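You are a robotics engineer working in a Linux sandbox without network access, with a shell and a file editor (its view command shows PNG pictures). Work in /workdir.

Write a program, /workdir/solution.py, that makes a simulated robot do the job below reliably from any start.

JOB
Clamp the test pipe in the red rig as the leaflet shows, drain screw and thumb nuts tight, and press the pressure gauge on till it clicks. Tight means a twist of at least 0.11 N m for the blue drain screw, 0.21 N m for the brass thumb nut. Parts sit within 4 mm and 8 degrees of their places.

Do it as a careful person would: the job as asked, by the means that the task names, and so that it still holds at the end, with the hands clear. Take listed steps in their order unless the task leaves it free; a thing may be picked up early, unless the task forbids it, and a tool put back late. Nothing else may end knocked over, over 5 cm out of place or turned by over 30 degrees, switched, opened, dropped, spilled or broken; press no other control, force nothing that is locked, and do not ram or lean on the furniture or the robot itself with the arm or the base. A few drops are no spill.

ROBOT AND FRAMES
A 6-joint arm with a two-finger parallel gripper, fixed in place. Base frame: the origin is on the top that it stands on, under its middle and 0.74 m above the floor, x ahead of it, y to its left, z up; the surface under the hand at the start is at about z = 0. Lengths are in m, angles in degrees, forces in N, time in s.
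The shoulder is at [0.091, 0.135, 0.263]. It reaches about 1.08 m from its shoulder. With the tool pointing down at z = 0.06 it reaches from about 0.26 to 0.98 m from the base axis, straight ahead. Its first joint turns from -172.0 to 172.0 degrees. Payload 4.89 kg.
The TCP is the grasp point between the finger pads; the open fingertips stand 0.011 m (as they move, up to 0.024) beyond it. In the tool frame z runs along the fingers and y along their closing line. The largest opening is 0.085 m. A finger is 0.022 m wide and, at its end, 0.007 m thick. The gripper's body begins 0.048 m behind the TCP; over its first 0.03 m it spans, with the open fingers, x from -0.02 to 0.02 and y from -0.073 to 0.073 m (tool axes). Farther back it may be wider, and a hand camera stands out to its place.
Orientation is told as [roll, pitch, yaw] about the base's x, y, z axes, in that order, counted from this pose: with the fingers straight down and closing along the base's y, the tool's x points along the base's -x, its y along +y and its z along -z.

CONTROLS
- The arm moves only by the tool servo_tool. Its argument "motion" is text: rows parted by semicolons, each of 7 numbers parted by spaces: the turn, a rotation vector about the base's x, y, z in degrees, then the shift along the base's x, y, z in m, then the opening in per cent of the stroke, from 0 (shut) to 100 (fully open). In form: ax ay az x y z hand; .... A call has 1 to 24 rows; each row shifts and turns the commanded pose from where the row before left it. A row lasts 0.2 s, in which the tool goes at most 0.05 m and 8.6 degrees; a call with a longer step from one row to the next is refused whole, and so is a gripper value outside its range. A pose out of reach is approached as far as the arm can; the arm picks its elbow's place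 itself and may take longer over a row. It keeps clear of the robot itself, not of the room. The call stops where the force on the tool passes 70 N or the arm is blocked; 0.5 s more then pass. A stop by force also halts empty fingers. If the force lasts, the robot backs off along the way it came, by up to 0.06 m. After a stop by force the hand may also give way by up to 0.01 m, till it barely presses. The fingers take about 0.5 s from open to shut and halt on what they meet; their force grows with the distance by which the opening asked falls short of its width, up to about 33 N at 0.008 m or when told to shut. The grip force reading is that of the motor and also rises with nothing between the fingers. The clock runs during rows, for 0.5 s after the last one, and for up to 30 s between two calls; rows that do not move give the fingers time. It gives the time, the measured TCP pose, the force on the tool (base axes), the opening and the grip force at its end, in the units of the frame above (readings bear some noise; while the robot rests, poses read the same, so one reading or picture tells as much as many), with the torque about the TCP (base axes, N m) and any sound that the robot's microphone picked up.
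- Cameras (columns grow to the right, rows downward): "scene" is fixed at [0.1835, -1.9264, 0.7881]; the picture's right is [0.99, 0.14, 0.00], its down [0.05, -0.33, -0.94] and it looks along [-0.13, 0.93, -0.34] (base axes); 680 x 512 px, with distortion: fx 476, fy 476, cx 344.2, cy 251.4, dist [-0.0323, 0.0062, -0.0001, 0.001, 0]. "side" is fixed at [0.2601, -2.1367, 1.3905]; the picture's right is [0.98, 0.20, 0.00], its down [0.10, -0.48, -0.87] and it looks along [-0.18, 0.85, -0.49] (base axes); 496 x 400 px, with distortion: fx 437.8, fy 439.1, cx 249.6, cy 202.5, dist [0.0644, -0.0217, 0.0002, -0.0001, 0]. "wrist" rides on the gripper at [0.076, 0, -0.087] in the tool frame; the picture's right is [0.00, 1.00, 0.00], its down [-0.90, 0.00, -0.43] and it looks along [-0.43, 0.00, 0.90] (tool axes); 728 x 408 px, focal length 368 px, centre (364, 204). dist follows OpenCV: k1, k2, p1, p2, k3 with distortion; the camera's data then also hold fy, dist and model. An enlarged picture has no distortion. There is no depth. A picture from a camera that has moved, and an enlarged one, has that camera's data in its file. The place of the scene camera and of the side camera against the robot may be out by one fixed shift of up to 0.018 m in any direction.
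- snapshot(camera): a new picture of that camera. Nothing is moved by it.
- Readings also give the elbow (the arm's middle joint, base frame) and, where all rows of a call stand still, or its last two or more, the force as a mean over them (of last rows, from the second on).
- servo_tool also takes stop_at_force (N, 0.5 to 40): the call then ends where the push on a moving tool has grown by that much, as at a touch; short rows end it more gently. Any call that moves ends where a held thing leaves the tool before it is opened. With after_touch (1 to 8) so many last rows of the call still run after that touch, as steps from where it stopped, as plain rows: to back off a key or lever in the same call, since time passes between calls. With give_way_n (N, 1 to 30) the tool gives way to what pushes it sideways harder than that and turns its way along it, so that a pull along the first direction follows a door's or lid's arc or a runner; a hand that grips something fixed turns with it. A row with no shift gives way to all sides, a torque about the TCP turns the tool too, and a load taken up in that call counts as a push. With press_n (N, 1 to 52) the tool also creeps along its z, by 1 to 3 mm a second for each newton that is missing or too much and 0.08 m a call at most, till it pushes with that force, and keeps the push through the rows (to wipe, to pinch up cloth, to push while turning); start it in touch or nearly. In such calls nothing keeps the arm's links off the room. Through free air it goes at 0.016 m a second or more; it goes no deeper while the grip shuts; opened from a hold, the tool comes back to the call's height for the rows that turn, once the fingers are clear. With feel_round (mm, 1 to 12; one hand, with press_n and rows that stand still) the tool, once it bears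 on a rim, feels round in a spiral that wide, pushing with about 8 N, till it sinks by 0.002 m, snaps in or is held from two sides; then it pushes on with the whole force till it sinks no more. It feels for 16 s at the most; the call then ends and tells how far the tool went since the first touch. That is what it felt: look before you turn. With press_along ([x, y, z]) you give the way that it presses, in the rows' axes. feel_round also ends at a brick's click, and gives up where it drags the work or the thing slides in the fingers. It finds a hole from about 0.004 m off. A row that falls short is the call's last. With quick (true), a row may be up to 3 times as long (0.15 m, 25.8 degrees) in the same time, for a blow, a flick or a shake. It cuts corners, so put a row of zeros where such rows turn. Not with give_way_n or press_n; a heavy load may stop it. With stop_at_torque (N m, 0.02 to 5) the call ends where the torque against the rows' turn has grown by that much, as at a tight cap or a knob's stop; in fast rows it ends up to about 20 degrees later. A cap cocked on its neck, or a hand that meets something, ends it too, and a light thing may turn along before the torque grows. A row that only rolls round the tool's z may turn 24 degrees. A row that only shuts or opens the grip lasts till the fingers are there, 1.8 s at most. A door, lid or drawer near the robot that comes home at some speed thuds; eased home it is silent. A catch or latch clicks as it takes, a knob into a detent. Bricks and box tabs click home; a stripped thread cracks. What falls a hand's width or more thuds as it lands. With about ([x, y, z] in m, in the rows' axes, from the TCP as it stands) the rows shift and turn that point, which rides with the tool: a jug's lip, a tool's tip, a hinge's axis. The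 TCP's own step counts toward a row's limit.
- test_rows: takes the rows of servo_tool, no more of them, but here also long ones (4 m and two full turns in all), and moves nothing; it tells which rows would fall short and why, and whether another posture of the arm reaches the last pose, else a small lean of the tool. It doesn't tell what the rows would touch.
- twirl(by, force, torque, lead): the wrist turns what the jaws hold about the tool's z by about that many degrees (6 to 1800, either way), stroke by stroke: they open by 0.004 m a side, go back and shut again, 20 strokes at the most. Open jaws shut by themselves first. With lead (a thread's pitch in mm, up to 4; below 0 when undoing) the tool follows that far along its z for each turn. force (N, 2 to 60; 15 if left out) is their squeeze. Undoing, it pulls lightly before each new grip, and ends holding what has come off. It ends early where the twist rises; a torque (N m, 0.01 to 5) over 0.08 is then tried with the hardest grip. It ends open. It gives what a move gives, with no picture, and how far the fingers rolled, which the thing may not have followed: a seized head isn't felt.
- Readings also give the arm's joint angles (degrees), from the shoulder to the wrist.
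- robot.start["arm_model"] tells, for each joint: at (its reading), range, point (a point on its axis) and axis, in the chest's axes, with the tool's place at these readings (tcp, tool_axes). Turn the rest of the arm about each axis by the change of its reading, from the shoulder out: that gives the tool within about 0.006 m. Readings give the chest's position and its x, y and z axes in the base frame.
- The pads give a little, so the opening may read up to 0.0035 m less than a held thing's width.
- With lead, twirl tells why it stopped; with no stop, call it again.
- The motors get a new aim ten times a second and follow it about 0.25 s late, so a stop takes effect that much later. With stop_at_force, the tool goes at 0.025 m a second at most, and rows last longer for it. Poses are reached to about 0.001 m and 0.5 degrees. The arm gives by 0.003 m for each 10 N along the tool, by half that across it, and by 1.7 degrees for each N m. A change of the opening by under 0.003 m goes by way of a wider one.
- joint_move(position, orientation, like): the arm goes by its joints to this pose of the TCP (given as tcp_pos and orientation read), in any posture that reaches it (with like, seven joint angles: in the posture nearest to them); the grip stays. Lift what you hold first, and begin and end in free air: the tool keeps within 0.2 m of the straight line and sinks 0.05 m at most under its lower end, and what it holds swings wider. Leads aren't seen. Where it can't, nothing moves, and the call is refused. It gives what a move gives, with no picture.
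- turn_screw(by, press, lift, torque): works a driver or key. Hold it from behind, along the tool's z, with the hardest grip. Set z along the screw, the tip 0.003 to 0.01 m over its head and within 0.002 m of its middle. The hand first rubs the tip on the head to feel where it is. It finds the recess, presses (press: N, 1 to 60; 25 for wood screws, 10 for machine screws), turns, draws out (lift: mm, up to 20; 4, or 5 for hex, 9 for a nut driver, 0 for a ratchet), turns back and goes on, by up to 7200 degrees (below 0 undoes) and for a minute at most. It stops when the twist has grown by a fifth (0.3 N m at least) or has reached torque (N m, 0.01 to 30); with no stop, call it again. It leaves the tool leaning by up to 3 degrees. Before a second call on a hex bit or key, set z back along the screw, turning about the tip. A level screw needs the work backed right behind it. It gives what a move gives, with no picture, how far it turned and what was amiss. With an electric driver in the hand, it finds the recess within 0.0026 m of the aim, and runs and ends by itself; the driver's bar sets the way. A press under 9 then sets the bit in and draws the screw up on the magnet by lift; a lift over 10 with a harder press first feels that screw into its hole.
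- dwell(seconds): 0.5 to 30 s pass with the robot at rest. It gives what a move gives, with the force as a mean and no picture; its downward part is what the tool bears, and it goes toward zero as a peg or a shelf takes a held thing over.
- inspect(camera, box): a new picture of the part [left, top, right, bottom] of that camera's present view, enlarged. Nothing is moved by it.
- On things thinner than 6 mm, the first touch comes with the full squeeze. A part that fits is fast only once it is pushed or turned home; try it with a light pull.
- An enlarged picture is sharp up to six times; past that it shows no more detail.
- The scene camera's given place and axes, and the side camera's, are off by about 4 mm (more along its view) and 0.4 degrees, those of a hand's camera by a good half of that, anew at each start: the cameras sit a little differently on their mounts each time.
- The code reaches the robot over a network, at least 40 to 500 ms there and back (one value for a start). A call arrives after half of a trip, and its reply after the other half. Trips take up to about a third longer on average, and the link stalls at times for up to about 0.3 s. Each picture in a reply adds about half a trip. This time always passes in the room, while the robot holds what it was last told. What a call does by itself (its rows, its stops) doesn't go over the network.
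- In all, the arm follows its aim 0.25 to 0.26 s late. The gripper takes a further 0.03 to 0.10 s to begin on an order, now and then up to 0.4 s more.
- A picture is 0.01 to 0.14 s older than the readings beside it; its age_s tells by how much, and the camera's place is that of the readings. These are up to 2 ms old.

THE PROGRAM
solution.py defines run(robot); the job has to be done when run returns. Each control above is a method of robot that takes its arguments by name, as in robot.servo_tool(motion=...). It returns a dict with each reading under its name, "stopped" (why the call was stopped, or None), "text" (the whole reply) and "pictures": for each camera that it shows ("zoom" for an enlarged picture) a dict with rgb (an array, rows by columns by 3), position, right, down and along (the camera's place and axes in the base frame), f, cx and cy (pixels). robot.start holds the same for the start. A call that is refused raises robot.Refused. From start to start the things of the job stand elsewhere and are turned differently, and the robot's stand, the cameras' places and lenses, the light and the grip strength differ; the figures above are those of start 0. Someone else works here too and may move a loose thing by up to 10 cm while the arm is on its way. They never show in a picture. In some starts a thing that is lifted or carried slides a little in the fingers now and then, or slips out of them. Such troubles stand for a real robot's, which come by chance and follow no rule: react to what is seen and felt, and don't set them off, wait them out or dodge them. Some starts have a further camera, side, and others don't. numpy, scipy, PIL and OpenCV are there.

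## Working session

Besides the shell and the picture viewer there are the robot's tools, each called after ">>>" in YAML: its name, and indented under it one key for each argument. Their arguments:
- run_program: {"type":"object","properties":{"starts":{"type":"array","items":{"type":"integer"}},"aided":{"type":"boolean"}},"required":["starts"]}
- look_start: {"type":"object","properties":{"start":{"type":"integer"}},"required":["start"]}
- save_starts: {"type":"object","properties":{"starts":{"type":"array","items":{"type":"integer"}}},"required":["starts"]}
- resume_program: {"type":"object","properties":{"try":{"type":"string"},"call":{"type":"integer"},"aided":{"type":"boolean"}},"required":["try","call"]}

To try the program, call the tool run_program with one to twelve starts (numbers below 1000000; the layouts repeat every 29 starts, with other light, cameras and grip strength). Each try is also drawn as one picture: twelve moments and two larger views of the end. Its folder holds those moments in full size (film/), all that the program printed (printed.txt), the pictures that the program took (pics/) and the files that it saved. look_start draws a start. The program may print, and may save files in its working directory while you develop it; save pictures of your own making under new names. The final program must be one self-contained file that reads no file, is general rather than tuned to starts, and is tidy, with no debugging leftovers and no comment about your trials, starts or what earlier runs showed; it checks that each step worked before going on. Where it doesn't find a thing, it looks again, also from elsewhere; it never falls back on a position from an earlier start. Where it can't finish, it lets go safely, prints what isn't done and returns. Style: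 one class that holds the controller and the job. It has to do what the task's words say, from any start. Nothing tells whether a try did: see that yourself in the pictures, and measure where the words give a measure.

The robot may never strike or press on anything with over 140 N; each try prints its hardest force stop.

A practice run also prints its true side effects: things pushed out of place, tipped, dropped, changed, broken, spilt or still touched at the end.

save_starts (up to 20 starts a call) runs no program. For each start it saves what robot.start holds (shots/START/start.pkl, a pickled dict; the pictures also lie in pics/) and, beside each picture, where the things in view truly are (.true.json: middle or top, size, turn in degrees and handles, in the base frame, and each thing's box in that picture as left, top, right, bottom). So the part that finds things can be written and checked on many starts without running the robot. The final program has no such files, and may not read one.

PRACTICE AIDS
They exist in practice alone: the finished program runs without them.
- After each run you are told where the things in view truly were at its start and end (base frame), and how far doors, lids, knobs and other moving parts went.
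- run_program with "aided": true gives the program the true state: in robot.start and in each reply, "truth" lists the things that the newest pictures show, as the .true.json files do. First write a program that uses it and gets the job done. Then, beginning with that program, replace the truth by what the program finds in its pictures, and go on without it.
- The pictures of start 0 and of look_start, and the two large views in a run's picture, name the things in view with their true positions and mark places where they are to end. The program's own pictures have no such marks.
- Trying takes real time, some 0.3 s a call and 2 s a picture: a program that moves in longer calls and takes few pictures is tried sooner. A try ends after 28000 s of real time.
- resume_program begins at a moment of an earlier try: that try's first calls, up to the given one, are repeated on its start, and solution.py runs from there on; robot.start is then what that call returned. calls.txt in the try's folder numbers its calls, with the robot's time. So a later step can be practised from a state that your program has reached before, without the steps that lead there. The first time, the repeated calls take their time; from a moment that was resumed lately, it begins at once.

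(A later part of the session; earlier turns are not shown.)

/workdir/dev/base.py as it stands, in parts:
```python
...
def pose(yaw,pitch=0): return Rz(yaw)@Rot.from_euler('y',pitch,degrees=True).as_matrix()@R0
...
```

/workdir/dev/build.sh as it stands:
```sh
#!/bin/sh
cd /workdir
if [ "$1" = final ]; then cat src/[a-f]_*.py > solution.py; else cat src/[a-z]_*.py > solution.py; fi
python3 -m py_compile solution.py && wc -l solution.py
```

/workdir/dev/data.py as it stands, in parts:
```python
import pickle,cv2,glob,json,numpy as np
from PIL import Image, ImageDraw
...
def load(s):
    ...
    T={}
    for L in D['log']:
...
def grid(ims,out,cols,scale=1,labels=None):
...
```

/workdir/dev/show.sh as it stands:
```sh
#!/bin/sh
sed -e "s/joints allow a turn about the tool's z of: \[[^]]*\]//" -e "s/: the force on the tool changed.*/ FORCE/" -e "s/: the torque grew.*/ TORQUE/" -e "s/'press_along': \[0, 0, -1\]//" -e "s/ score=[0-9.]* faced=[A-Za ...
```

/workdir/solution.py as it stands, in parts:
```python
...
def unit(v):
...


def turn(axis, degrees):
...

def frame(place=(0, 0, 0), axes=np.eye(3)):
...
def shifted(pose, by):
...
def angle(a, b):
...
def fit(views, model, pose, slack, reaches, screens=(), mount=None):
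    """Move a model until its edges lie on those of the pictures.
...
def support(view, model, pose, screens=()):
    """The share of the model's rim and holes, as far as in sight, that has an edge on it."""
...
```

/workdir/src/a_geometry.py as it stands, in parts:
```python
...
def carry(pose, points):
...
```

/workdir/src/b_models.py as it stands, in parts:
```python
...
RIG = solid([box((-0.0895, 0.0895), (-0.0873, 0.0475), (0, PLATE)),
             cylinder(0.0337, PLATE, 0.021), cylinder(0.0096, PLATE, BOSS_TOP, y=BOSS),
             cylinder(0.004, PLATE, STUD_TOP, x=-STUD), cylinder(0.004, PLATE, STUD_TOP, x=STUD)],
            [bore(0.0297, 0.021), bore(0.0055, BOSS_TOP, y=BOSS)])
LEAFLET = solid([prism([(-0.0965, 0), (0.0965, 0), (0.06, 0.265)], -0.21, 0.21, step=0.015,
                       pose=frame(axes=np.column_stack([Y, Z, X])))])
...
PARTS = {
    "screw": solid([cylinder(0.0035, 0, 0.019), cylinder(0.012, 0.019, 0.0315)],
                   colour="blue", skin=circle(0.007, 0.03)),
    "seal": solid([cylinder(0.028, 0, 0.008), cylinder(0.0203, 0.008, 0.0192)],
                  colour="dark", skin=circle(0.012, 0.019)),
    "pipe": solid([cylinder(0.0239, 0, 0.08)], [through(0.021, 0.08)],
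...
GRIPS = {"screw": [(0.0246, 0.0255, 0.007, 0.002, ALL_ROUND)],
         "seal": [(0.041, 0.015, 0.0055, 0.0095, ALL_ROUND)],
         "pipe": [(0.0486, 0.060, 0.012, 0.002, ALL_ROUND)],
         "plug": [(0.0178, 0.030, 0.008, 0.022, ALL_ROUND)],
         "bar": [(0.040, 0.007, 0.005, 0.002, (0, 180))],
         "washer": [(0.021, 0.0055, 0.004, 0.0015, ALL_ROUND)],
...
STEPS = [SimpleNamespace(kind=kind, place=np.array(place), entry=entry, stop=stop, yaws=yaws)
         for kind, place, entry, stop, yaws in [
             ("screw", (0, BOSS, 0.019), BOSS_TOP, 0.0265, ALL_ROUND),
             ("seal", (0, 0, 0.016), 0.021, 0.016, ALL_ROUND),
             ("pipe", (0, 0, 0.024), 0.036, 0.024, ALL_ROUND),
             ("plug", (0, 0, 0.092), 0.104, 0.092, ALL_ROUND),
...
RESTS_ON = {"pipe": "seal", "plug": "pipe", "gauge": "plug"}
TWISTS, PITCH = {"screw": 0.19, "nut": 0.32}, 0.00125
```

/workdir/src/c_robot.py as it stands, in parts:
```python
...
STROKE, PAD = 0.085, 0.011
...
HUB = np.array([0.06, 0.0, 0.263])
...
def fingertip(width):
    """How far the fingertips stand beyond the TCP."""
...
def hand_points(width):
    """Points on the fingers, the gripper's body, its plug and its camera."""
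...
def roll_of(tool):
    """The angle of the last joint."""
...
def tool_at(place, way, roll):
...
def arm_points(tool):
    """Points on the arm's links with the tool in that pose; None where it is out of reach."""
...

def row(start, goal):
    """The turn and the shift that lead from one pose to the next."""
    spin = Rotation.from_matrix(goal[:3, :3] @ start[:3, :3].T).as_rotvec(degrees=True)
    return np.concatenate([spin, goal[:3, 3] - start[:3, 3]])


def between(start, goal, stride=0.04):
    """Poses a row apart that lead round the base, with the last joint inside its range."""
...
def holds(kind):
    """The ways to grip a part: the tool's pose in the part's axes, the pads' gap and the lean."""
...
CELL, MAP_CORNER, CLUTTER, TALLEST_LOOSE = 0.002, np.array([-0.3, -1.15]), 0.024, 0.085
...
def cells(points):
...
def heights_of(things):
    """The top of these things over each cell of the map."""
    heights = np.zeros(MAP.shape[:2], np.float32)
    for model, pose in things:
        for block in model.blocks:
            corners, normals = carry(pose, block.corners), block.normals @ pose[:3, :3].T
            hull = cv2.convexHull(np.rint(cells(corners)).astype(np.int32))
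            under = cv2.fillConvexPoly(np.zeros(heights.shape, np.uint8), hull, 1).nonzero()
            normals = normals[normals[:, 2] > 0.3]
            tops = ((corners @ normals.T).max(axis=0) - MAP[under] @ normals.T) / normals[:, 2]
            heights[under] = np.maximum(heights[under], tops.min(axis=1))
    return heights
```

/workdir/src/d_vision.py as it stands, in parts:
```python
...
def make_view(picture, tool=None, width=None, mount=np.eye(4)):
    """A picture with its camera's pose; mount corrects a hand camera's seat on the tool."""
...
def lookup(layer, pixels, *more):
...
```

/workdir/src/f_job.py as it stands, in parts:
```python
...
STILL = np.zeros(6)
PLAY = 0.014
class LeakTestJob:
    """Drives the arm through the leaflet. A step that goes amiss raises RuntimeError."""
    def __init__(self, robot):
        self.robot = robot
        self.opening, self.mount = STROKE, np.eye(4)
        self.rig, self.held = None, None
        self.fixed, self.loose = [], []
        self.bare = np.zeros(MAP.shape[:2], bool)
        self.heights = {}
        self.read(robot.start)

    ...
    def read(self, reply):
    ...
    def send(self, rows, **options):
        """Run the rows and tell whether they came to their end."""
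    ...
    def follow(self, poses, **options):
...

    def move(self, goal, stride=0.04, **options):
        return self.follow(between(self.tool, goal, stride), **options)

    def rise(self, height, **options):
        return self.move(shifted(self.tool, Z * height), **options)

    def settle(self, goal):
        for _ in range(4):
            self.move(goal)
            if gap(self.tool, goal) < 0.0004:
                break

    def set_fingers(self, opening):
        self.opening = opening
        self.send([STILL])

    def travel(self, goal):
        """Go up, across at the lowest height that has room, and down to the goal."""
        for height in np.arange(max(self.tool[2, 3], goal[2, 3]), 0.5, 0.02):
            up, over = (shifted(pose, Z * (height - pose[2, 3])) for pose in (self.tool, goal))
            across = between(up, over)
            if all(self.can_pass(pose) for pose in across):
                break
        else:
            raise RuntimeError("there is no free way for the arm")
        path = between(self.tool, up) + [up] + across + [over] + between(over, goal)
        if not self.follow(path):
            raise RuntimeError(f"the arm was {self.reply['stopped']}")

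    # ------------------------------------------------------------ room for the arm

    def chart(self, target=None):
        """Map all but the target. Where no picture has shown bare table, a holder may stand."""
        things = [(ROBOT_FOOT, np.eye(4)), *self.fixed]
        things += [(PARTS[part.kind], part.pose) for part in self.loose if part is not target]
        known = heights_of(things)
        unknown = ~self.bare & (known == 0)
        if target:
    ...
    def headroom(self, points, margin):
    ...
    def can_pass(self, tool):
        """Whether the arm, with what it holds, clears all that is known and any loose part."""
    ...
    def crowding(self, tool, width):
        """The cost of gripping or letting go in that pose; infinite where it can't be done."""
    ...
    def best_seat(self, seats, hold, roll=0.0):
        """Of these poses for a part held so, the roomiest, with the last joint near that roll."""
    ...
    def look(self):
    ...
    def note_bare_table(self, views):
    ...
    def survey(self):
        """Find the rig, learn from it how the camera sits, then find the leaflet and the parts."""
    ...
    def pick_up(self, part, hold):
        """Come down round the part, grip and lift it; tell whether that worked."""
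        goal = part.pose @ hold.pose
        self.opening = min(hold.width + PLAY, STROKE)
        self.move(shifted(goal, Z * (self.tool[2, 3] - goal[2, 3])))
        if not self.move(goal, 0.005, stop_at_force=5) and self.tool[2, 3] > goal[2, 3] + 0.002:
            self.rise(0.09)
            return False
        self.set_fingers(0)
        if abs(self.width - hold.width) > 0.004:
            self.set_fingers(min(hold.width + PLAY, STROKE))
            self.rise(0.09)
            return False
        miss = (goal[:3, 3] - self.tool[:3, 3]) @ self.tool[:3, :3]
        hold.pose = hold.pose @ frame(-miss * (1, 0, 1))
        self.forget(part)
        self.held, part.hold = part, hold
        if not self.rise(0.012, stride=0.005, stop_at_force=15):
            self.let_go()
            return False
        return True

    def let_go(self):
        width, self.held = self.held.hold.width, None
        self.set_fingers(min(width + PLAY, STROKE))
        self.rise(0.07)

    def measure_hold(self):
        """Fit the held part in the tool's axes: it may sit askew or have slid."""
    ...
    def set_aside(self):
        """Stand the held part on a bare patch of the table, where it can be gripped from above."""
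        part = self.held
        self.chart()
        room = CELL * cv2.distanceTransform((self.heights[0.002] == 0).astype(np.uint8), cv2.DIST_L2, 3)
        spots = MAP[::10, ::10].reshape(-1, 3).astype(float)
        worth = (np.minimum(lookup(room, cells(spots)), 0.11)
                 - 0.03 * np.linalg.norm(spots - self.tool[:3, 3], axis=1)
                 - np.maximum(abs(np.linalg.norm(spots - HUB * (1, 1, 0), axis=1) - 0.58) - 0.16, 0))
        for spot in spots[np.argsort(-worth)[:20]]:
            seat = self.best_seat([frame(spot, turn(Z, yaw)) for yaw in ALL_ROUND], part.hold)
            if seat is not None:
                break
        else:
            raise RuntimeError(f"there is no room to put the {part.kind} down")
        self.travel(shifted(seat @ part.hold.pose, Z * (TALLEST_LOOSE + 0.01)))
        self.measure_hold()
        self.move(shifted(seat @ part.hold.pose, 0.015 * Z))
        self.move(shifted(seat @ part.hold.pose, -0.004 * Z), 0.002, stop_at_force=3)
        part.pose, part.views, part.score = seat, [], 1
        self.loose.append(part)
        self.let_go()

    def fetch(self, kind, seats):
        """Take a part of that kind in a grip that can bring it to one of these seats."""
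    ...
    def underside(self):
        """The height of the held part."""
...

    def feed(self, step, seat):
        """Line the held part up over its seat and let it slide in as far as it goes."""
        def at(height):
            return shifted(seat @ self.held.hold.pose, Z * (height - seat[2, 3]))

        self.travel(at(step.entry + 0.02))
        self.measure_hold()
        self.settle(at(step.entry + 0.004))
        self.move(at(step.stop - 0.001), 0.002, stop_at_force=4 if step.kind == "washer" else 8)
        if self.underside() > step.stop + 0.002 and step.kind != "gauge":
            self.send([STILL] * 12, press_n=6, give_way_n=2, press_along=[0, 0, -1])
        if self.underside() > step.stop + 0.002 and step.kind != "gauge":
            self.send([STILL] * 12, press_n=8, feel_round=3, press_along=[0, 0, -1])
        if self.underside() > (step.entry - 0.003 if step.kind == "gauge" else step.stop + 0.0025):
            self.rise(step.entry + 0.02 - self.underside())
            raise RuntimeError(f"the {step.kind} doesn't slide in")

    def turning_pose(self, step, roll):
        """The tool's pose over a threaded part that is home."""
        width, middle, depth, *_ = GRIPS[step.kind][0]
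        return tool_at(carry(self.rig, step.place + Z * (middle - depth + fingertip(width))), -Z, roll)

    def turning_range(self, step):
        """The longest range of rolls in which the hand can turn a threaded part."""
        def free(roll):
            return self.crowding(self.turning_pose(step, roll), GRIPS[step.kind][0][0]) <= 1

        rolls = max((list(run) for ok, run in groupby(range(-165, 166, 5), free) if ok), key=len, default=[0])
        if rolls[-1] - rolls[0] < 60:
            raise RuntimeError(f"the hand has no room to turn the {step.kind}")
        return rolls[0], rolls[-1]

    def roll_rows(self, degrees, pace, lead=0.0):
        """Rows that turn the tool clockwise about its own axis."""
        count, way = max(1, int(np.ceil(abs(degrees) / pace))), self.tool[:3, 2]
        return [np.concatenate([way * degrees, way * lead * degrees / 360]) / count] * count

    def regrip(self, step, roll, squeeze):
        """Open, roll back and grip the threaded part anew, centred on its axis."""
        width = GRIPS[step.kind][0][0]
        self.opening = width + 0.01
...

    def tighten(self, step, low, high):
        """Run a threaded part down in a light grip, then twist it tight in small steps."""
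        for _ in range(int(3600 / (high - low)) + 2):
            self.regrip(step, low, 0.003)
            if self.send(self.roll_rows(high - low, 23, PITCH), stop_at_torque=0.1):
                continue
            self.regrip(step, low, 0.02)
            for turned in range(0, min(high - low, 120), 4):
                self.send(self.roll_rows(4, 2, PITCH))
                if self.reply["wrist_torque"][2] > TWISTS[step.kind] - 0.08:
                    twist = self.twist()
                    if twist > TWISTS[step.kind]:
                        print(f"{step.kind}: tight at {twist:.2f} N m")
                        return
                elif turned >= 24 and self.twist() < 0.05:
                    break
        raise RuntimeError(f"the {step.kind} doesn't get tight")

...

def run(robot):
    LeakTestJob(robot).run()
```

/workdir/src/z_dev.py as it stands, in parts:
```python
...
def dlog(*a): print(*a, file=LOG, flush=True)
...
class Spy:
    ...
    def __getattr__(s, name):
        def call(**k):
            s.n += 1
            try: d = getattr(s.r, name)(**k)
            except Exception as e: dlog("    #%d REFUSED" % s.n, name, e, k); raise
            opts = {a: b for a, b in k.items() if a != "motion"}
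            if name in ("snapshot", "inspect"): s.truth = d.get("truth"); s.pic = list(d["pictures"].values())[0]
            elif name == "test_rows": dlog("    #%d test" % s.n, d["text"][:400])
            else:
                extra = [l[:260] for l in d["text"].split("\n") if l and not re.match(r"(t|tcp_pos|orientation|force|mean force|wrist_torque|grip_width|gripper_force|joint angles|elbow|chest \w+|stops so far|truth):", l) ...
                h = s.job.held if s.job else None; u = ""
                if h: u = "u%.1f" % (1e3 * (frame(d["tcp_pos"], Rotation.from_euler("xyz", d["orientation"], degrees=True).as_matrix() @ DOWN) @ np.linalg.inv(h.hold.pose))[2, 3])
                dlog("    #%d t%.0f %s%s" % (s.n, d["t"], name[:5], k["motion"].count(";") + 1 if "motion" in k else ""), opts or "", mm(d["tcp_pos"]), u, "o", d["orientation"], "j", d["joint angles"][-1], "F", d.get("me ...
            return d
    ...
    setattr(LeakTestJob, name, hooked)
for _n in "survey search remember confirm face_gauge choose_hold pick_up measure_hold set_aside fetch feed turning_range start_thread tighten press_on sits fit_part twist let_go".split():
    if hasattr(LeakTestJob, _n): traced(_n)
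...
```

View /workdir/runs/019_start0/film.png

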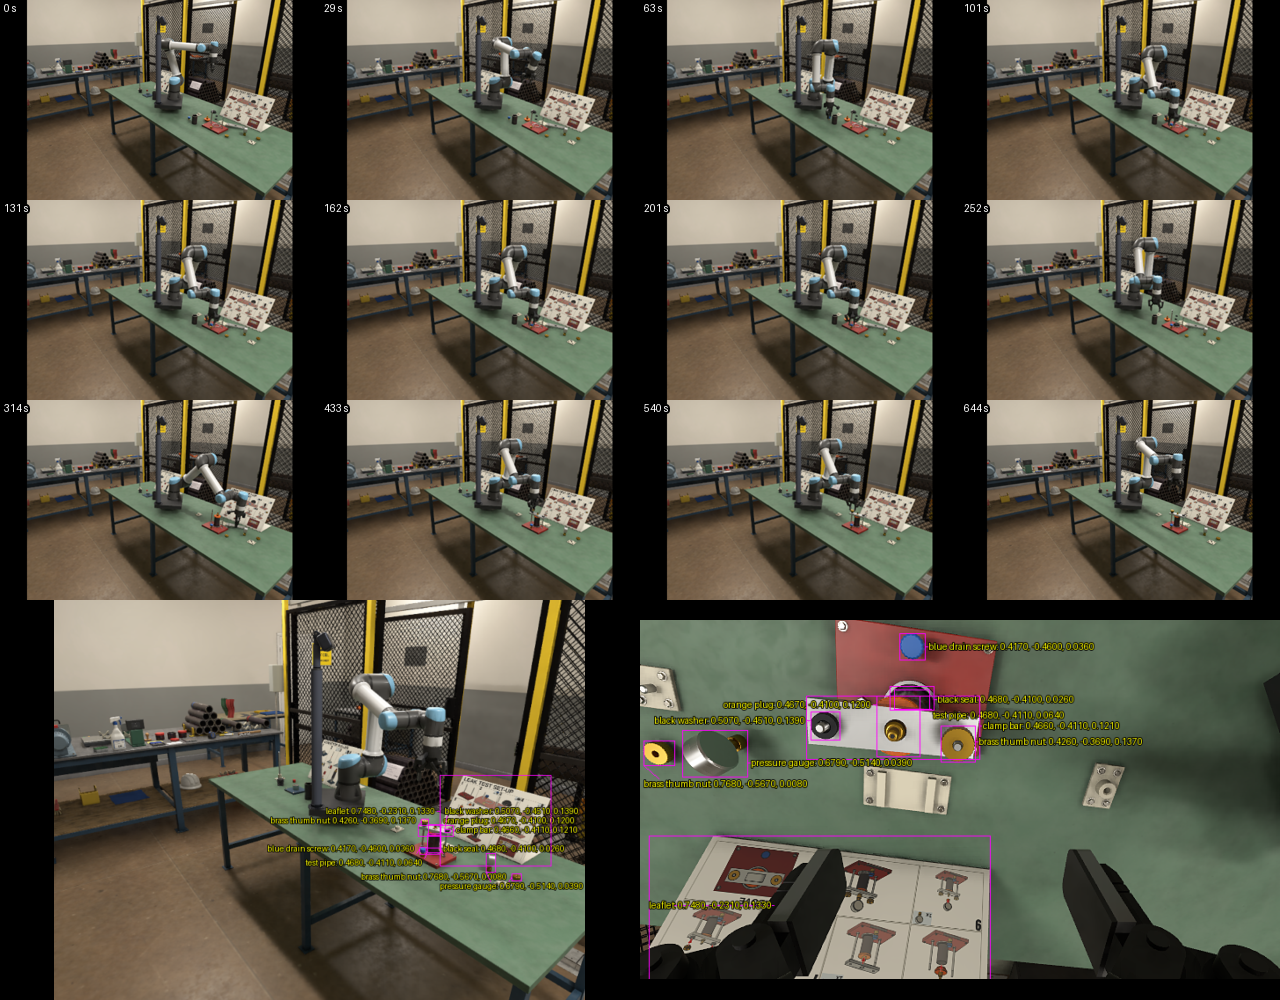

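```bash
cd /workdir && dev/show.sh runs/019_start3/log.txt | grep -A14 '=> survey' | cut -c1-200;  dev/show.sh runs/019_start3/log.txt | grep -e '=> sits' -e '=> measure' -e 'FORCE' -e '!!' -e 'choose_hold {was' | cut -c1-220; dev/show.sh runs/019_start3/log.txt | grep -A42 TORQUE | grep -v dwell | grep -v '^..twist'| cut -c1-150 | head -24
```

```text
=> survey None {nut (855.1 -215.3 -0.4)y0 t0.0}
 {nut (630.6 -234.0 -0.1)y0 t0.0}
 {pipe (337.6 -229.8 -1.6)y0 t0.0}
 {bar (431.3 -450.9 1.6)y173 t1.4}
 {washer (799.1 -331.4 -0.0)y-0 t0.0}
 {seal (432.2 -195.2 -0.3)y0 t0.0}
 {washer (741.3 -209.6 -0.1)y-0 t0.0}
 {gauge (728.7 -368.2 0.2)y10 t0.0}
 {screw (215.0 -269.6 -0.2)y0 t0.0}
 {plug (297.3 -398.7 -0.3)y-0 t0.0}
 rig (519.8 -311.0 -0.0)y-0 t0.0 leaflet (500.0 -15.0 -0.0)y4 t0.0 mount (-0.2 0.8 -5.5) cpu12
fit_part {screw}
.fetch screw [36]
..choose_hold {screw (215.0 -269.6 -0.2)y0 t0.0} [36] [0]
..=> choose_hold {(0.0 0.0 42.6)y30 t0.0 lean=0 offset=0 cost=1.004 direct=True} cpu12
..=> measure_hold None in tool (-0.7 0.2 43.7) tilt 0.7 seen 0.82 base (522.7 -380.4 50.6)y-100 t0.5 TRUE [((523.0 -381.0 51.5) 27.0 0)] cpu14
 #33 t86 servo5 {stop_at_force: 8} (519.8 -379.8 70.2) u26.5 o [0.0 0.8 109.6] j -162.0 F [0.9 2.7 0.9] T [0.08 0.01 -0.02] w24.7 g43 stopped in row 5 FORCE
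.=> sits (519.9 -380.8 19.4)y-100 t0.1 seen 0.97 TRUE [((520.0 -380.0 19.5) 27.0 0)] cpu14
..=> measure_hold None in tool (-2.2 -0.2 33.8) tilt -0.6 seen 0.76 base (521.0 -313.2 39.2)y-60 t0.6 TRUE [((520.0 -312.0 41.0) -170.0 0)] cpu16
.=> sits (519.7 -310.9 16.3)y-60 t0.3 seen 0.57 TRUE [((520.0 -310.0 16.0) -171.0 0)] cpu16
..=> measure_hold None in tool (1.7 -0.4 70.0) tilt -0.1 seen 0.97 base (519.0 -309.1 56.5)y30 t0.4 TRUE [((519.0 -309.0 57.0) -126.0 0)] cpu18
 #139 t281 servo9 {stop_at_force: 8} (522.1 -312.1 94.5) u24.5 o [-0.4 -0.2 -30.0] j -17.8 F [-1.2 0.1 -2.0] T [0.0 -0.01 0.06] w48.0 g43 stopped in row 9 FORCE
.=> sits (519.7 -312.2 23.7)y30 t0.3 seen 0.97 TRUE [((520.0 -311.0 24.0) -126.0 0)] cpu18
..=> measure_hold None in tool (1.0 -0.2 45.8) tilt -0.1 seen 0.80 base (516.0 -313.7 122.9)y10 t0.2 TRUE [((516.0 -313.0 123.0) -100.0 0)] cpu20
.=> sits (520.0 -312.4 90.5)y10 t0.2 seen 0.96 TRUE [((520.0 -311.0 92.0) -100.0 0)] cpu20
..=> measure_hold None in tool (1.4 -1.0 23.7) tilt -1.0 seen 1.00 base (517.4 -311.8 171.6)y-180 t1.1 TRUE [((517.0 -311.0 172.0) -180.0 1)] cpu21
.=> sits (520.3 -310.7 111.9)y180 t0.0 seen 0.98 TRUE [((520.0 -310.0 112.0) 180.0 0)] cpu21
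..choose_hold {washer (799.1 -331.4 -0.0)y-0 t0.0} [36] [0]
...!! choose_hold RuntimeError(the hand has no room to grip the washer)
..!! fetch RuntimeError(the hand has no room to grip the washer)
.!! fit_part RuntimeError(the hand has no room to grip the washer)
..choose_hold {washer (799.1 -331.4 -0.0)y-0 t0.0} [36] [0]
...!! choose_hold RuntimeError(the hand has no room to grip the washer)
..!! fetch RuntimeError(the hand has no room to grip the washer)
.!! fit_part RuntimeError(the hand has no room to grip the washer)
..choose_hold {washer (799.1 -331.4 -0.0)y-0 t0.0} [36] [0]
...!! choose_hold RuntimeError(the hand has no room to grip the washer)
..!! fetch RuntimeError(the hand has no room to grip the washer)
.!! fit_part RuntimeError(the hand has no room to grip the washer)
 #90 t198 servo7 {stop_at_torque: 0.1} (519.2 -380.1 61.1) o [0.3 0.0 -19.1] j -33.6 F [-0.3 -0.2 0.4] T [0.02 0.0 -0.07] w24.9 g10 stopped in row 7 T
 #91 t200 servo7 (519.2 -380.0 61.5) o [-0.3 -0.3 112.7] j -165.4 F [-0.7 -0.9 0.6] T [0.0 -0.01 0.0] w34.8 g0 
 #92 t201 servo1 (519.8 -381.1 61.3) o [0.0 0.1 112.4] j -165.0 F [-0.3 0.8 -0.7] T [-0.04 -0.01 0.02] w34.8 g0 
 #93 t202 servo1 (520.3 -380.9 61.5) o [-0.1 0.1 112.4] j -165.0 F [1.36 0.37 0.62] T [0.02 -0.05 -0.02] w24.3 g43 
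 #94 t204 servo2 (520.3 -380.9 61.5) o [0.0 0.1 108.7] j -161.3 F [4.3 -2.3 0.2] T [0.01 0.09 0.22] w24.3 g43 
..=> twist 0.173 cpu14
 #98 t209 servo2 (520.3 -380.8 61.5) o [0.2 0.3 104.6] j -157.1 F [4.0 -0.5 -0.2] T [0.04 0.12 0.21] w24.3 g43 
..=> twist 0.177 cpu14
 #102 t215 servo2 (519.9 -380.5 61.5) o [0.0 0.3 101.3] j -153.8 F [2.2 -0.4 0.3] T [0.02 -0.02 0.51] w24.8 g42 
..=> twist 0.380 cpu14
 #106 t220 servo1 (519.8 -380.6 61.5) o [-0.1 -0.2 100.3] j -152.9 F [1.19 0.1 0.2] T [-0.03 0.03 0.04] w39.5 g0 
 #107 t221 servo2 (518.8 -380.0 132.2) o [-0.1 -0.1 100.3] j -153.0 F [0.4 -0.6 -0.1] T [0.02 -0.01 -0.02] w39.5 g0 
 #108 t223 servo1 (519.0 -380.1 131.9) o [-0.1 -0.2 100.3] j -153.0 F [0.26 -0.02 -0.22] T [-0.01 -0.03 -0.01] w84.9 g0 
.sits {screw} (519.7 -381.0 19.0)y-100 t0.0
 #109 look 11 sits
.=> sits (519.9 -380.8 19.4)y-100 t0.1 seen 0.97 TRUE [((520.0 -380.0 19.5) 27.0 0)] cpu14
fit_part {seal}
.fetch seal [36]
..choose_hold {seal (432.2 -195.2 -0.3)y0 t0.0} [36] [0]
..=> choose_hold {(0.0 0.0 32.0)y-170 t0.0 lean=0 offset=0 cost=0.541 direct=True} cpu15
 #110 t229 servo20 (431.6 -195.2 124.6) o [0.1 0.4 10.2] j -56.4 F [0.9 0.1 0.0] T [-0.02 -0.02 -0.01] w84.9 g0 
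..confirm {seal (432.2 -195.2 -0.3)y0 t0.0}
 #111 look 12 confirm
..=> confirm True {seal (432.0 -195.1 -1.2)y0 t0.0} TRUE [((432.0 -194.0 0.0) -109.0 0)] cpu15
```

```bash
cd /workdir && cat >> dev/lib.py <<'E'
MODELS=dict(PARTS,rig=RIG,leaflet=LEAFLET)
def record(run):
    D=pickle.load(open(glob.glob(f'/workdir/runs/{run}*/rec.pkl')[0],'rb'))
    for r in D['rec']:
        r['pic']['rgb']=cv2.imdecode(r['pic']['rgb'],1); r['view']=make_view(r['pic'],r['tool'],r['w'],D['mount'])
    D['things']=[(MODELS[k],p) for k,p in D['fixed']]
    return D
def job_at(D,i):
    r=D['rec'][i]; job=LeakTestJob(SimpleNamespace(start=pickle.load(open('/workdir/shots/0/start.pkl','rb'))))
    job.tool=r['tool']; job.rig=D['rig']; job.mount=D['mount']; job.fixed=D['things'][:max(2,r['nfixed'])]
    job.loose=[SimpleNamespace(kind=k,pose=p,faced=True,score=1,views=[]) for k,p in r['loose']]
    job.note_bare_table([q['view'] for q in D['rec'][:i+1] if q['tag'] not in('measure_hold','sits')]); return job
def mapimg(H,c,half=0.25):
    u,v=np.rint(cells(np.array(c))).astype(int); n=int(half/CELL)
    return cv2.applyColorMap((np.sqrt(H[max(0,v-n):v+n,max(0,u-n):u+n].clip(0,0.3)/0.3)*255).astype('u1'),cv2.COLORMAP_TURBO)[::-1,:,::-1]
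E
cat > /tmp/a.py <<'E'
exec(open('/workdir/dev/lib.py').read())
D=record('019_start3'); job=job_at(D,-1 % len(D['rec'])); p=[p for p in job.loose if p.kind=='washer'][0]; job.chart(p)
print(p.pose[:3,3])
for h in list(holds('washer'))[:36:4]:
    t=p.pose@h.pose; a=arm_points(t); pts=carry(t,np.vstack([hand_points(h.width),hand_points(h.width+PLAY)]))
    print(roll_of(t),a is None or job.headroom(a,0.02),[round(job.headroom(pts,m),4) for m in (0,0.002,0.02)], a is None or a[(a[:,2]-lookup(job.heights[0.02],cells(a))).argmin()])
grid([mapimg(job.heights[0.002],(0.55,-0.25),0.55)],'/workdir/view/a.jpg',1,1.5)
E
python3 /tmp/a.py
```

```text
[ 0.7991 -0.3314 -0.    ]
-33.33529544280672 -0.0210097201935473 [np.float64(0.0015), np.float64(-0.0225), np.float64(-0.0225)] [0.2801 0.0721 0.3061]
-73.3352954428067 -0.0210097201935473 [np.float64(0.0015), np.float64(0.0015), np.float64(-0.0225)] [0.2801 0.0721 0.3061]
-113.3352954428067 -0.0210097201935473 [np.float64(0.0015), np.float64(0.0015), np.float64(-0.0339)] [0.2801 0.0721 0.3061]
-153.33529544280668 -0.0210097201935473 [np.float64(-0.0176), np.float64(-0.0214), np.float64(-0.0315)] [0.2801 0.0721 0.3061]
166.6647045571933 -0.0210097201935473 [np.float64(0.0015), np.float64(-0.0225), np.float64(-0.0302)] [0.2801 0.0721 0.3061]
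126.66470455719332 -0.0210097201935473 [np.float64(0.0015), np.float64(0.0015), np.float64(-0.0225)] [0.2801 0.0721 0.3061]
86.66470455719333 -0.0210097201935473 [np.float64(0.0015), np.float64(0.0015), np.float64(-0.0225)] [0.2801 0.0721 0.3061]
46.664704557193325 -0.0210097201935473 [np.float64(-0.0177), np.float64(-0.0214), np.float64(-0.0495)] [0.2801 0.0721 0.3061]
6.66470455719331 -0.0210097201935473 [np.float64(-0.0173), np.float64(-0.0214), np.float64(-0.0495)] [0.2801 0.0721 0.3061]
```

View /workdir/view/a.jpg

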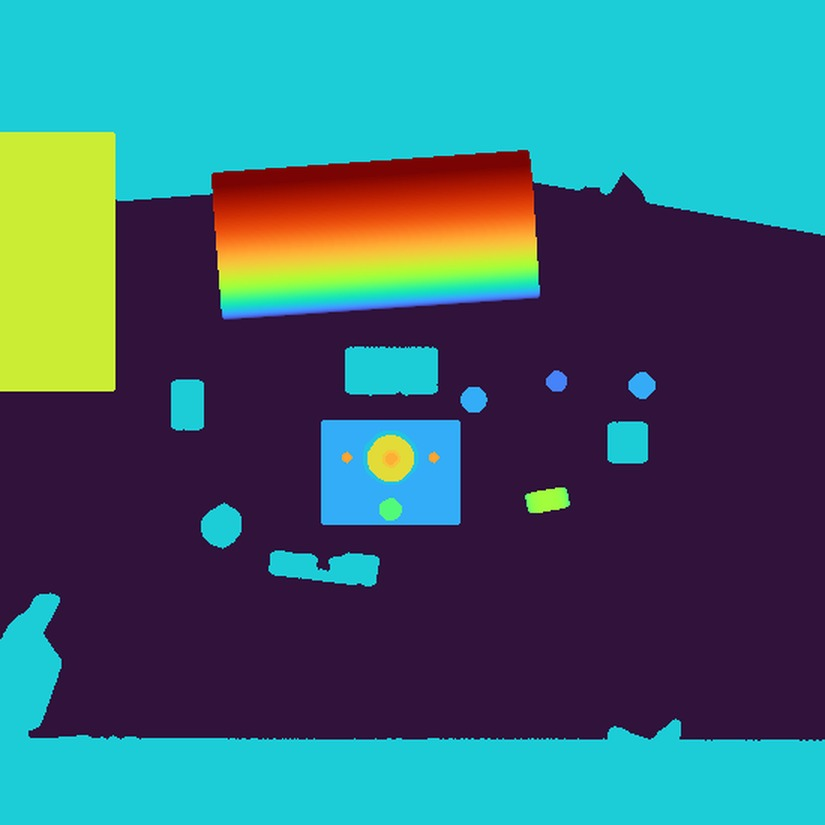

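```bash
cd /workdir && python3 - <<'E'
def sub(s,a,b):
    assert s.count(a)==1,(s.count(a),a); return s.replace(a,b)
def span(s,a,b,new):
    i=s.index(a); j=s.index(b,i); return s[:i]+new+s[j:]
p='src/c_robot.py'; s=open(p).read()
s=sub(s,"normals = normals[normals[:, 2] > 0.3]","normals = normals[normals[:, 2] > 0.1]")
s=sub(s,'''def row(start, goal):''','''def lifted(tool, height):
    """The pose raised to that height, and drawn in where the arm doesn't reach it up there."""
    tool = shifted(tool, Z * (height - tool[2, 3]))
    inward = unit((HUB - tool[:3, 3]) * (1, 1, 0))
    poses = (shifted(tool, inward * way) for by in np.arange(0, 0.15, 0.01) for way in (by, -by))
    return next((pose for pose in poses if arm_points(pose) is not None), tool)


def row(start, goal):''')
open(p,'w').write(s)
p='src/f_job.py'; s=open(p).read()
s=span(s,"    def settle(self, goal):","    def set_fingers","")
s=span(s,"    def travel(self, goal):","    # ------------------------------------------------------------ room",'''    def travel(self, goal):
        """Go up, across at the lowest height that has room, and down to the goal."""
        def climb(pose):
            count = 2 + int((height - pose[2, 3]) / 0.03)
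            return [lifted(pose, z) for z in np.linspace(pose[2, 3], height, count)[1:]]

        for height in np.arange(max(self.tool[2, 3], goal[2, 3]), 0.5, 0.02):
            up, down = climb(self.tool), climb(goal)[::-1] + [goal]
            if all(self.can_pass(pose) for pose in between(up[-1], down[0])):
                break
        else:
            raise RuntimeError("there is no free way for the arm")
        if not self.move(*up, up[-1], down[0], *down):
            raise RuntimeError(f"the arm was {self.reply['stopped']}")

''')
s=span(s,"    def move(self, goal","    def rise",'''    def move(self, *goals, stride=0.045, **options):
        legs = zip((self.tool, *goals), goals)
        return self.follow([pose for a, b in legs for pose in between(a, b, stride)], **options)

''')
s=sub(s,"self.move(goal, 0.005, stop_at_force=5)","self.move(goal, stride=0.005, stop_at_force=5)")
s=sub(s,"-0.004 * Z), 0.002, stop_at_force=3)","-0.004 * Z), stride=0.002, stop_at_force=3)")
s=span(s,"    def feed(self, step, seat):","def run(robot):",'''    def feed(self, step, seat):
        """Line the held part up over its seat and let it slide in as far as it goes."""
        def at(height):
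            return shifted(seat @ self.held.hold.pose, Z * (height - seat[2, 3]))

        depth = step.entry - 0.003 if step.kind == "gauge" else step.stop + 0.0025
        self.travel(at(step.entry + 0.02))
        self.measure_hold()
        self.move(at(step.entry + 0.005))
        self.move(at(step.stop - 0.001), stride=0.003, stop_at_force=4 if step.kind == "washer" else 8)
        if self.underside() > depth:
            self.send([STILL] * 12, press_n=6, give_way_n=2, press_along=[0, 0, -1])
        if self.underside() > depth:
            self.send([STILL] * 12, press_n=8, feel_round=3, press_along=[0, 0, -1])
        if self.underside() > depth:
            self.rise(step.entry + 0.02 - self.underside())
            raise RuntimeError(f"the {step.kind} doesn't slide in")

    def is_fast(self):
        """Whether the gripped part stands a light pull."""
        return not self.rise(0.006, stride=0.001, stop_at_force=5)

    def press_on(self):
        """Press the gauge down till it clicks."""
        for force in (12, 20, 30, 40):
            self.send([STILL] * 10, press_n=force, press_along=[0, 0, -1])
            if "click" in self.reply["text"]:
                break
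        if not self.is_fast():
            raise RuntimeError("the gauge has not clicked on")

    def sits(self, step, seat):
        """The part's pose as a picture shows it, if that is at its seat."""
        view, model = self.look(), PARTS[step.kind]
        pose = fit([view], model, seat, (0.001, 0.001, 0.005, 1, 1, 3), (0.003, 0.002, 0.001), self.fixed)
        self.seen = support(view, model, pose, self.fixed)
        return pose if self.seen > 0.4 and np.linalg.norm(pose[:3, 3] - seat[:3, 3]) < 0.0035 else None

    def fit_part(self, step):
        place = carry(self.rig, step.place)
        if step.kind in RESTS_ON:
            place[:2] = next(pose for model, pose in self.fixed if model is PARTS[RESTS_ON[step.kind]])[:2, 3]
        seats = [frame(place, self.rig[:3, :3] @ turn(Z, yaw)) for yaw in step.yaws]
        if not self.held:
            self.fetch(step.kind, seats)
        self.chart()
        seat = self.best_seat(seats, self.held.hold, self.turning_range(step)[0] if step.kind in TWISTS else 0)
        self.feed(step, seat)
        if step.kind in TWISTS:
            self.start_thread(step)
            self.run_down(step, FREE_TURNS * 360)
            self.stand_off()
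            self.fixed.append((PARTS[step.kind], seat))
            return
        if step.kind == "gauge":
            self.press_on()
        self.let_go()
        pose = self.sits(step, seat)
        self.fixed.append((PARTS[step.kind], seat if pose is None else pose))

    # ------------------------------------------------------------ threads

    def turning_pose(self, step, roll):
        """The tool's pose over a threaded part that is home."""
        width, middle, depth, *_ = GRIPS[step.kind][0]
        return tool_at(carry(self.rig, step.place + Z * (middle - depth + fingertip(width))), -Z, roll)

    def turning_range(self, step):
        """The longest range of rolls in which the hand can turn a threaded part."""
        def free(roll):
            return self.crowding(self.turning_pose(step, roll), GRIPS[step.kind][0][0]) <= 1

        rolls = max((list(run) for ok, run in groupby(range(-165, 166, 5), free) if ok), key=len, default=[0])
        if rolls[-1] - rolls[0] < 60:
            raise RuntimeError(f"the hand has no room to turn the {step.kind}")
        return rolls[0], rolls[-1]

    def roll_rows(self, degrees, pace, lead=0.0):
        """Rows that turn the tool clockwise about its own axis."""
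        count, way = max(1, int(np.ceil(abs(degrees) / pace))), self.tool[:3, 2]
        return [np.concatenate([way * degrees, way * lead * degrees / 360]) / count] * count

    def regrip(self, step, roll, squeeze):
        """Open, roll back and grip a threaded part anew, centred on its axis."""
        width, goal = GRIPS[step.kind][0][0], self.turning_pose(step, roll)
        self.held, self.opening = None, width + 0.012
        if angle(self.tool[:3, 2], -Z) > 3 or np.linalg.norm(goal[:3, 3] - self.tool[:3, 3]) > 0.012:
            self.send([STILL])
            self.travel(shifted(self.turning_pose(step, roll_of(self.tool)), 0.04 * Z)
                        if step.kind == "nut" else shifted(goal, 0.04 * Z))
            self.move(shifted(self.tool, goal[:3, 3] - self.tool[:3, 3]), stride=0.005, stop_at_force=8)
        back = roll - roll_of(self.tool)
        centring = row(self.tool @ frame(axes=turn(Z, back)), goal)
        rows = [[*r, self.opening] for r in [STILL, *self.roll_rows(back, 23), centring, STILL]]
        self.opening = width - squeeze
        self.send(rows + [STILL])
        if abs(self.width - width) > 0.004:
            raise RuntimeError(f"the {step.kind} is not between the fingers")

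    def start_thread(self, step):
        """Turn the gripped part about its own axis, pressing lightly, till the thread holds it."""
        low, high = self.turning_range(step)
        axis, width = frame(carry(self.rig, step.place)), GRIPS[step.kind][0][0]
        for _ in range(4):
            poses = [axis @ frame(axes=turn(Z, -roll)) @ np.linalg.inv(axis) @ self.tool
                     for roll in np.arange(7, min(high - roll_of(self.tool), 168), 7)]
            self.follow(list(takewhile(lambda pose: self.crowding(pose, width) <= 3, poses)),
                        press_n=4, press_along=[0, 0, -1])
            if self.is_fast():
                return
            self.rise(-0.008, stride=0.002, stop_at_force=4)
            self.regrip(step, low, 0.02)
        raise RuntimeError(f"the thread doesn't take the {step.kind}")

    def run_down(self, step, degrees):
        """Turn a part so far in a light grip; tell whether it met resistance on the way."""
        low, high = self.turning_range(step)
        count = int(np.ceil(degrees / (high - low)))
        for _ in range(count):
            self.regrip(step, low, 0.003)
            if not self.send(self.roll_rows(degrees / count, 23, PITCH), stop_at_torque=0.1):
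                return True
        return False

    def twist(self, step):
        """Turn a part on in a hard grip; the torque that it then stands, or 0 if it turns freely."""
        low, high = self.turning_range(step)
        self.regrip(step, low, 0.02)
        if self.send(self.roll_rows(min(high - low - 20, 96), 4, PITCH), stop_at_torque=TWISTS[step.kind]):
            return 0.0
        for _ in range(5):
            self.send(self.roll_rows(3, 1.5))
            torque = self.reply["wrist_torque"][2]
            self.read(self.robot.dwell(seconds=0.5))
            torque = (torque + self.reply["wrist_torque"][2]) / 2
            if torque > TWISTS[step.kind]:
                break
        return torque

    def stand_off(self):
        self.set_fingers(min(self.width + PLAY, STROKE))
        self.rise(0.07)

    def tighten(self, steps):
        """Bring threaded parts home by turns, so that the bar stays level, and twist them tight."""
        kind, others = steps[0].kind, self.fixed[:-len(steps)]
        self.fixed = others
        self.chart()
        snug = [False] * len(steps)
        for _ in range(8):
            snug = [done or self.run_down(step, 320) for step, done in zip(steps, snug)]
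        for _ in range(8):
            torques = [self.twist(step) for step in steps]
            if min(torques) > TWISTS[kind]:
                break
        else:
            raise RuntimeError(f"the {kind} doesn't get tight")
        print(f"{kind}: tight at", " and ".join(f"{torque:.2f}" for torque in torques), "N m")
        self.stand_off()
        for step in steps:
            seat = frame(carry(self.rig, step.place))
            self.sits(step, seat)
            self.fixed.append((PARTS[kind], seat))

    # ------------------------------------------------------------ the whole job

    def insist(self, action, *arguments):
        for tries_left in (2, 1, 0):
            try:
                return action(*arguments)
            except RuntimeError as trouble:
                if not tries_left:
                    raise
                print(f"Trying again, as {trouble}.")

    def run(self):
        todo = [list(steps) for _, steps in groupby(STEPS, lambda step: step.kind)]
        try:
            self.survey()
            while todo:
                for step in todo[0]:
                    self.insist(self.fit_part, step)
                if todo[0][0].kind in TWISTS:
                    self.insist(self.tighten, todo[0])
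                todo.pop(0)
            print("The pipe is clamped and the gauge is on.")
        except RuntimeError as trouble:
            print(f"Stopped, as {trouble}. Not done: {', '.join(steps[0].kind for steps in todo)}.")
        self.rise(max(0.0, 0.33 - self.tool[2, 3]))


''')
s=sub(s,'''        width, self.held = self.held.hold.width, None
        self.set_fingers(min(width + PLAY, STROKE))
        self.rise(0.07)
''','''        self.held = None
        self.set_fingers(min(self.width + PLAY, STROKE))
        self.rise(0.07)
        self.set_fingers(STROKE)
''')
s=span(s,"    def stand_off(self):","    def tighten","").replace("self.stand_off()","self.let_go()")
s=sub(s,'''            self.run_down(step, FREE_TURNS * 360)
            self.let_go()
            self.fixed.append((PARTS[step.kind], seat))
''','''            self.run_down(step, FREE_TURNS * 360)
            self.let_go()
            self.fixed.append((PARTS[step.kind], shifted(seat, 0.004 * Z)))
''')
s=sub(s,'''        kind, others = steps[0].kind, self.fixed[:-len(steps)]
        self.fixed = others
''','''        kind = steps[0].kind
        self.fixed = [thing for thing in self.fixed if thing[0] is not PARTS[kind]]
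''')
s=sub(s,'''            self.travel(shifted(self.turning_pose(step, roll_of(self.tool)), 0.04 * Z)
                        if step.kind == "nut" else shifted(goal, 0.04 * Z))
            self.move(shifted(self.tool, goal[:3, 3] - self.tool[:3, 3]), stride=0.005, stop_at_force=8)
''','''            near = self.turning_pose(step, np.clip(roll_of(self.tool), *self.turning_range(step)))
            self.travel(shifted(near, 0.025 * Z))
            if not self.move(near, stride=0.005, stop_at_force=8):
                raise RuntimeError(f"the fingers don't get round the {step.kind}")
''')
open(p,'w').write(s)
p='src/b_models.py'; s=open(p).read()
s=sub(s,'TWISTS, PITCH = {"screw": 0.19, "nut": 0.32}, 0.00125','TWISTS, PITCH, FREE_TURNS = {"screw": 0.18, "nut": 0.3}, 0.00125, 3.6')
open(p,'w').write(s)
p='src/z_dev.py'; s=open(p).read()
s=s.replace("turning_range start_thread tighten press_on","start_thread run_down is_fast tighten press_on")
s=s.replace("stops so far|truth):","stops so far|truth|joints allow[^:]*):")
s+='''
_tighten = LeakTestJob.tighten
def _strip(self, steps):
    _tighten(self, steps)
    key = round(self.robot.start["tcp_pos"][0], 4)
    if (key, steps[0].kind) in ((0.4415, "screw"), (0.4684, "nut")):
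        dlog("STRIP TEST"); keep = self.fixed; self.fixed = self.fixed[:-len(steps)]; self.chart()
        self.regrip(steps[0], self.turning_range(steps[0])[0], 0.02)
        for _ in range(14): self.send(self.roll_rows(8, 2))
        self.let_go(); self.fixed = keep
LeakTestJob.tighten = _strip
'''
open(p,'w').write(s)
E
dev/build.sh; python3 -m pyflakes solution.py 2>/dev/null | head
```

```text
1371 solution.py
```

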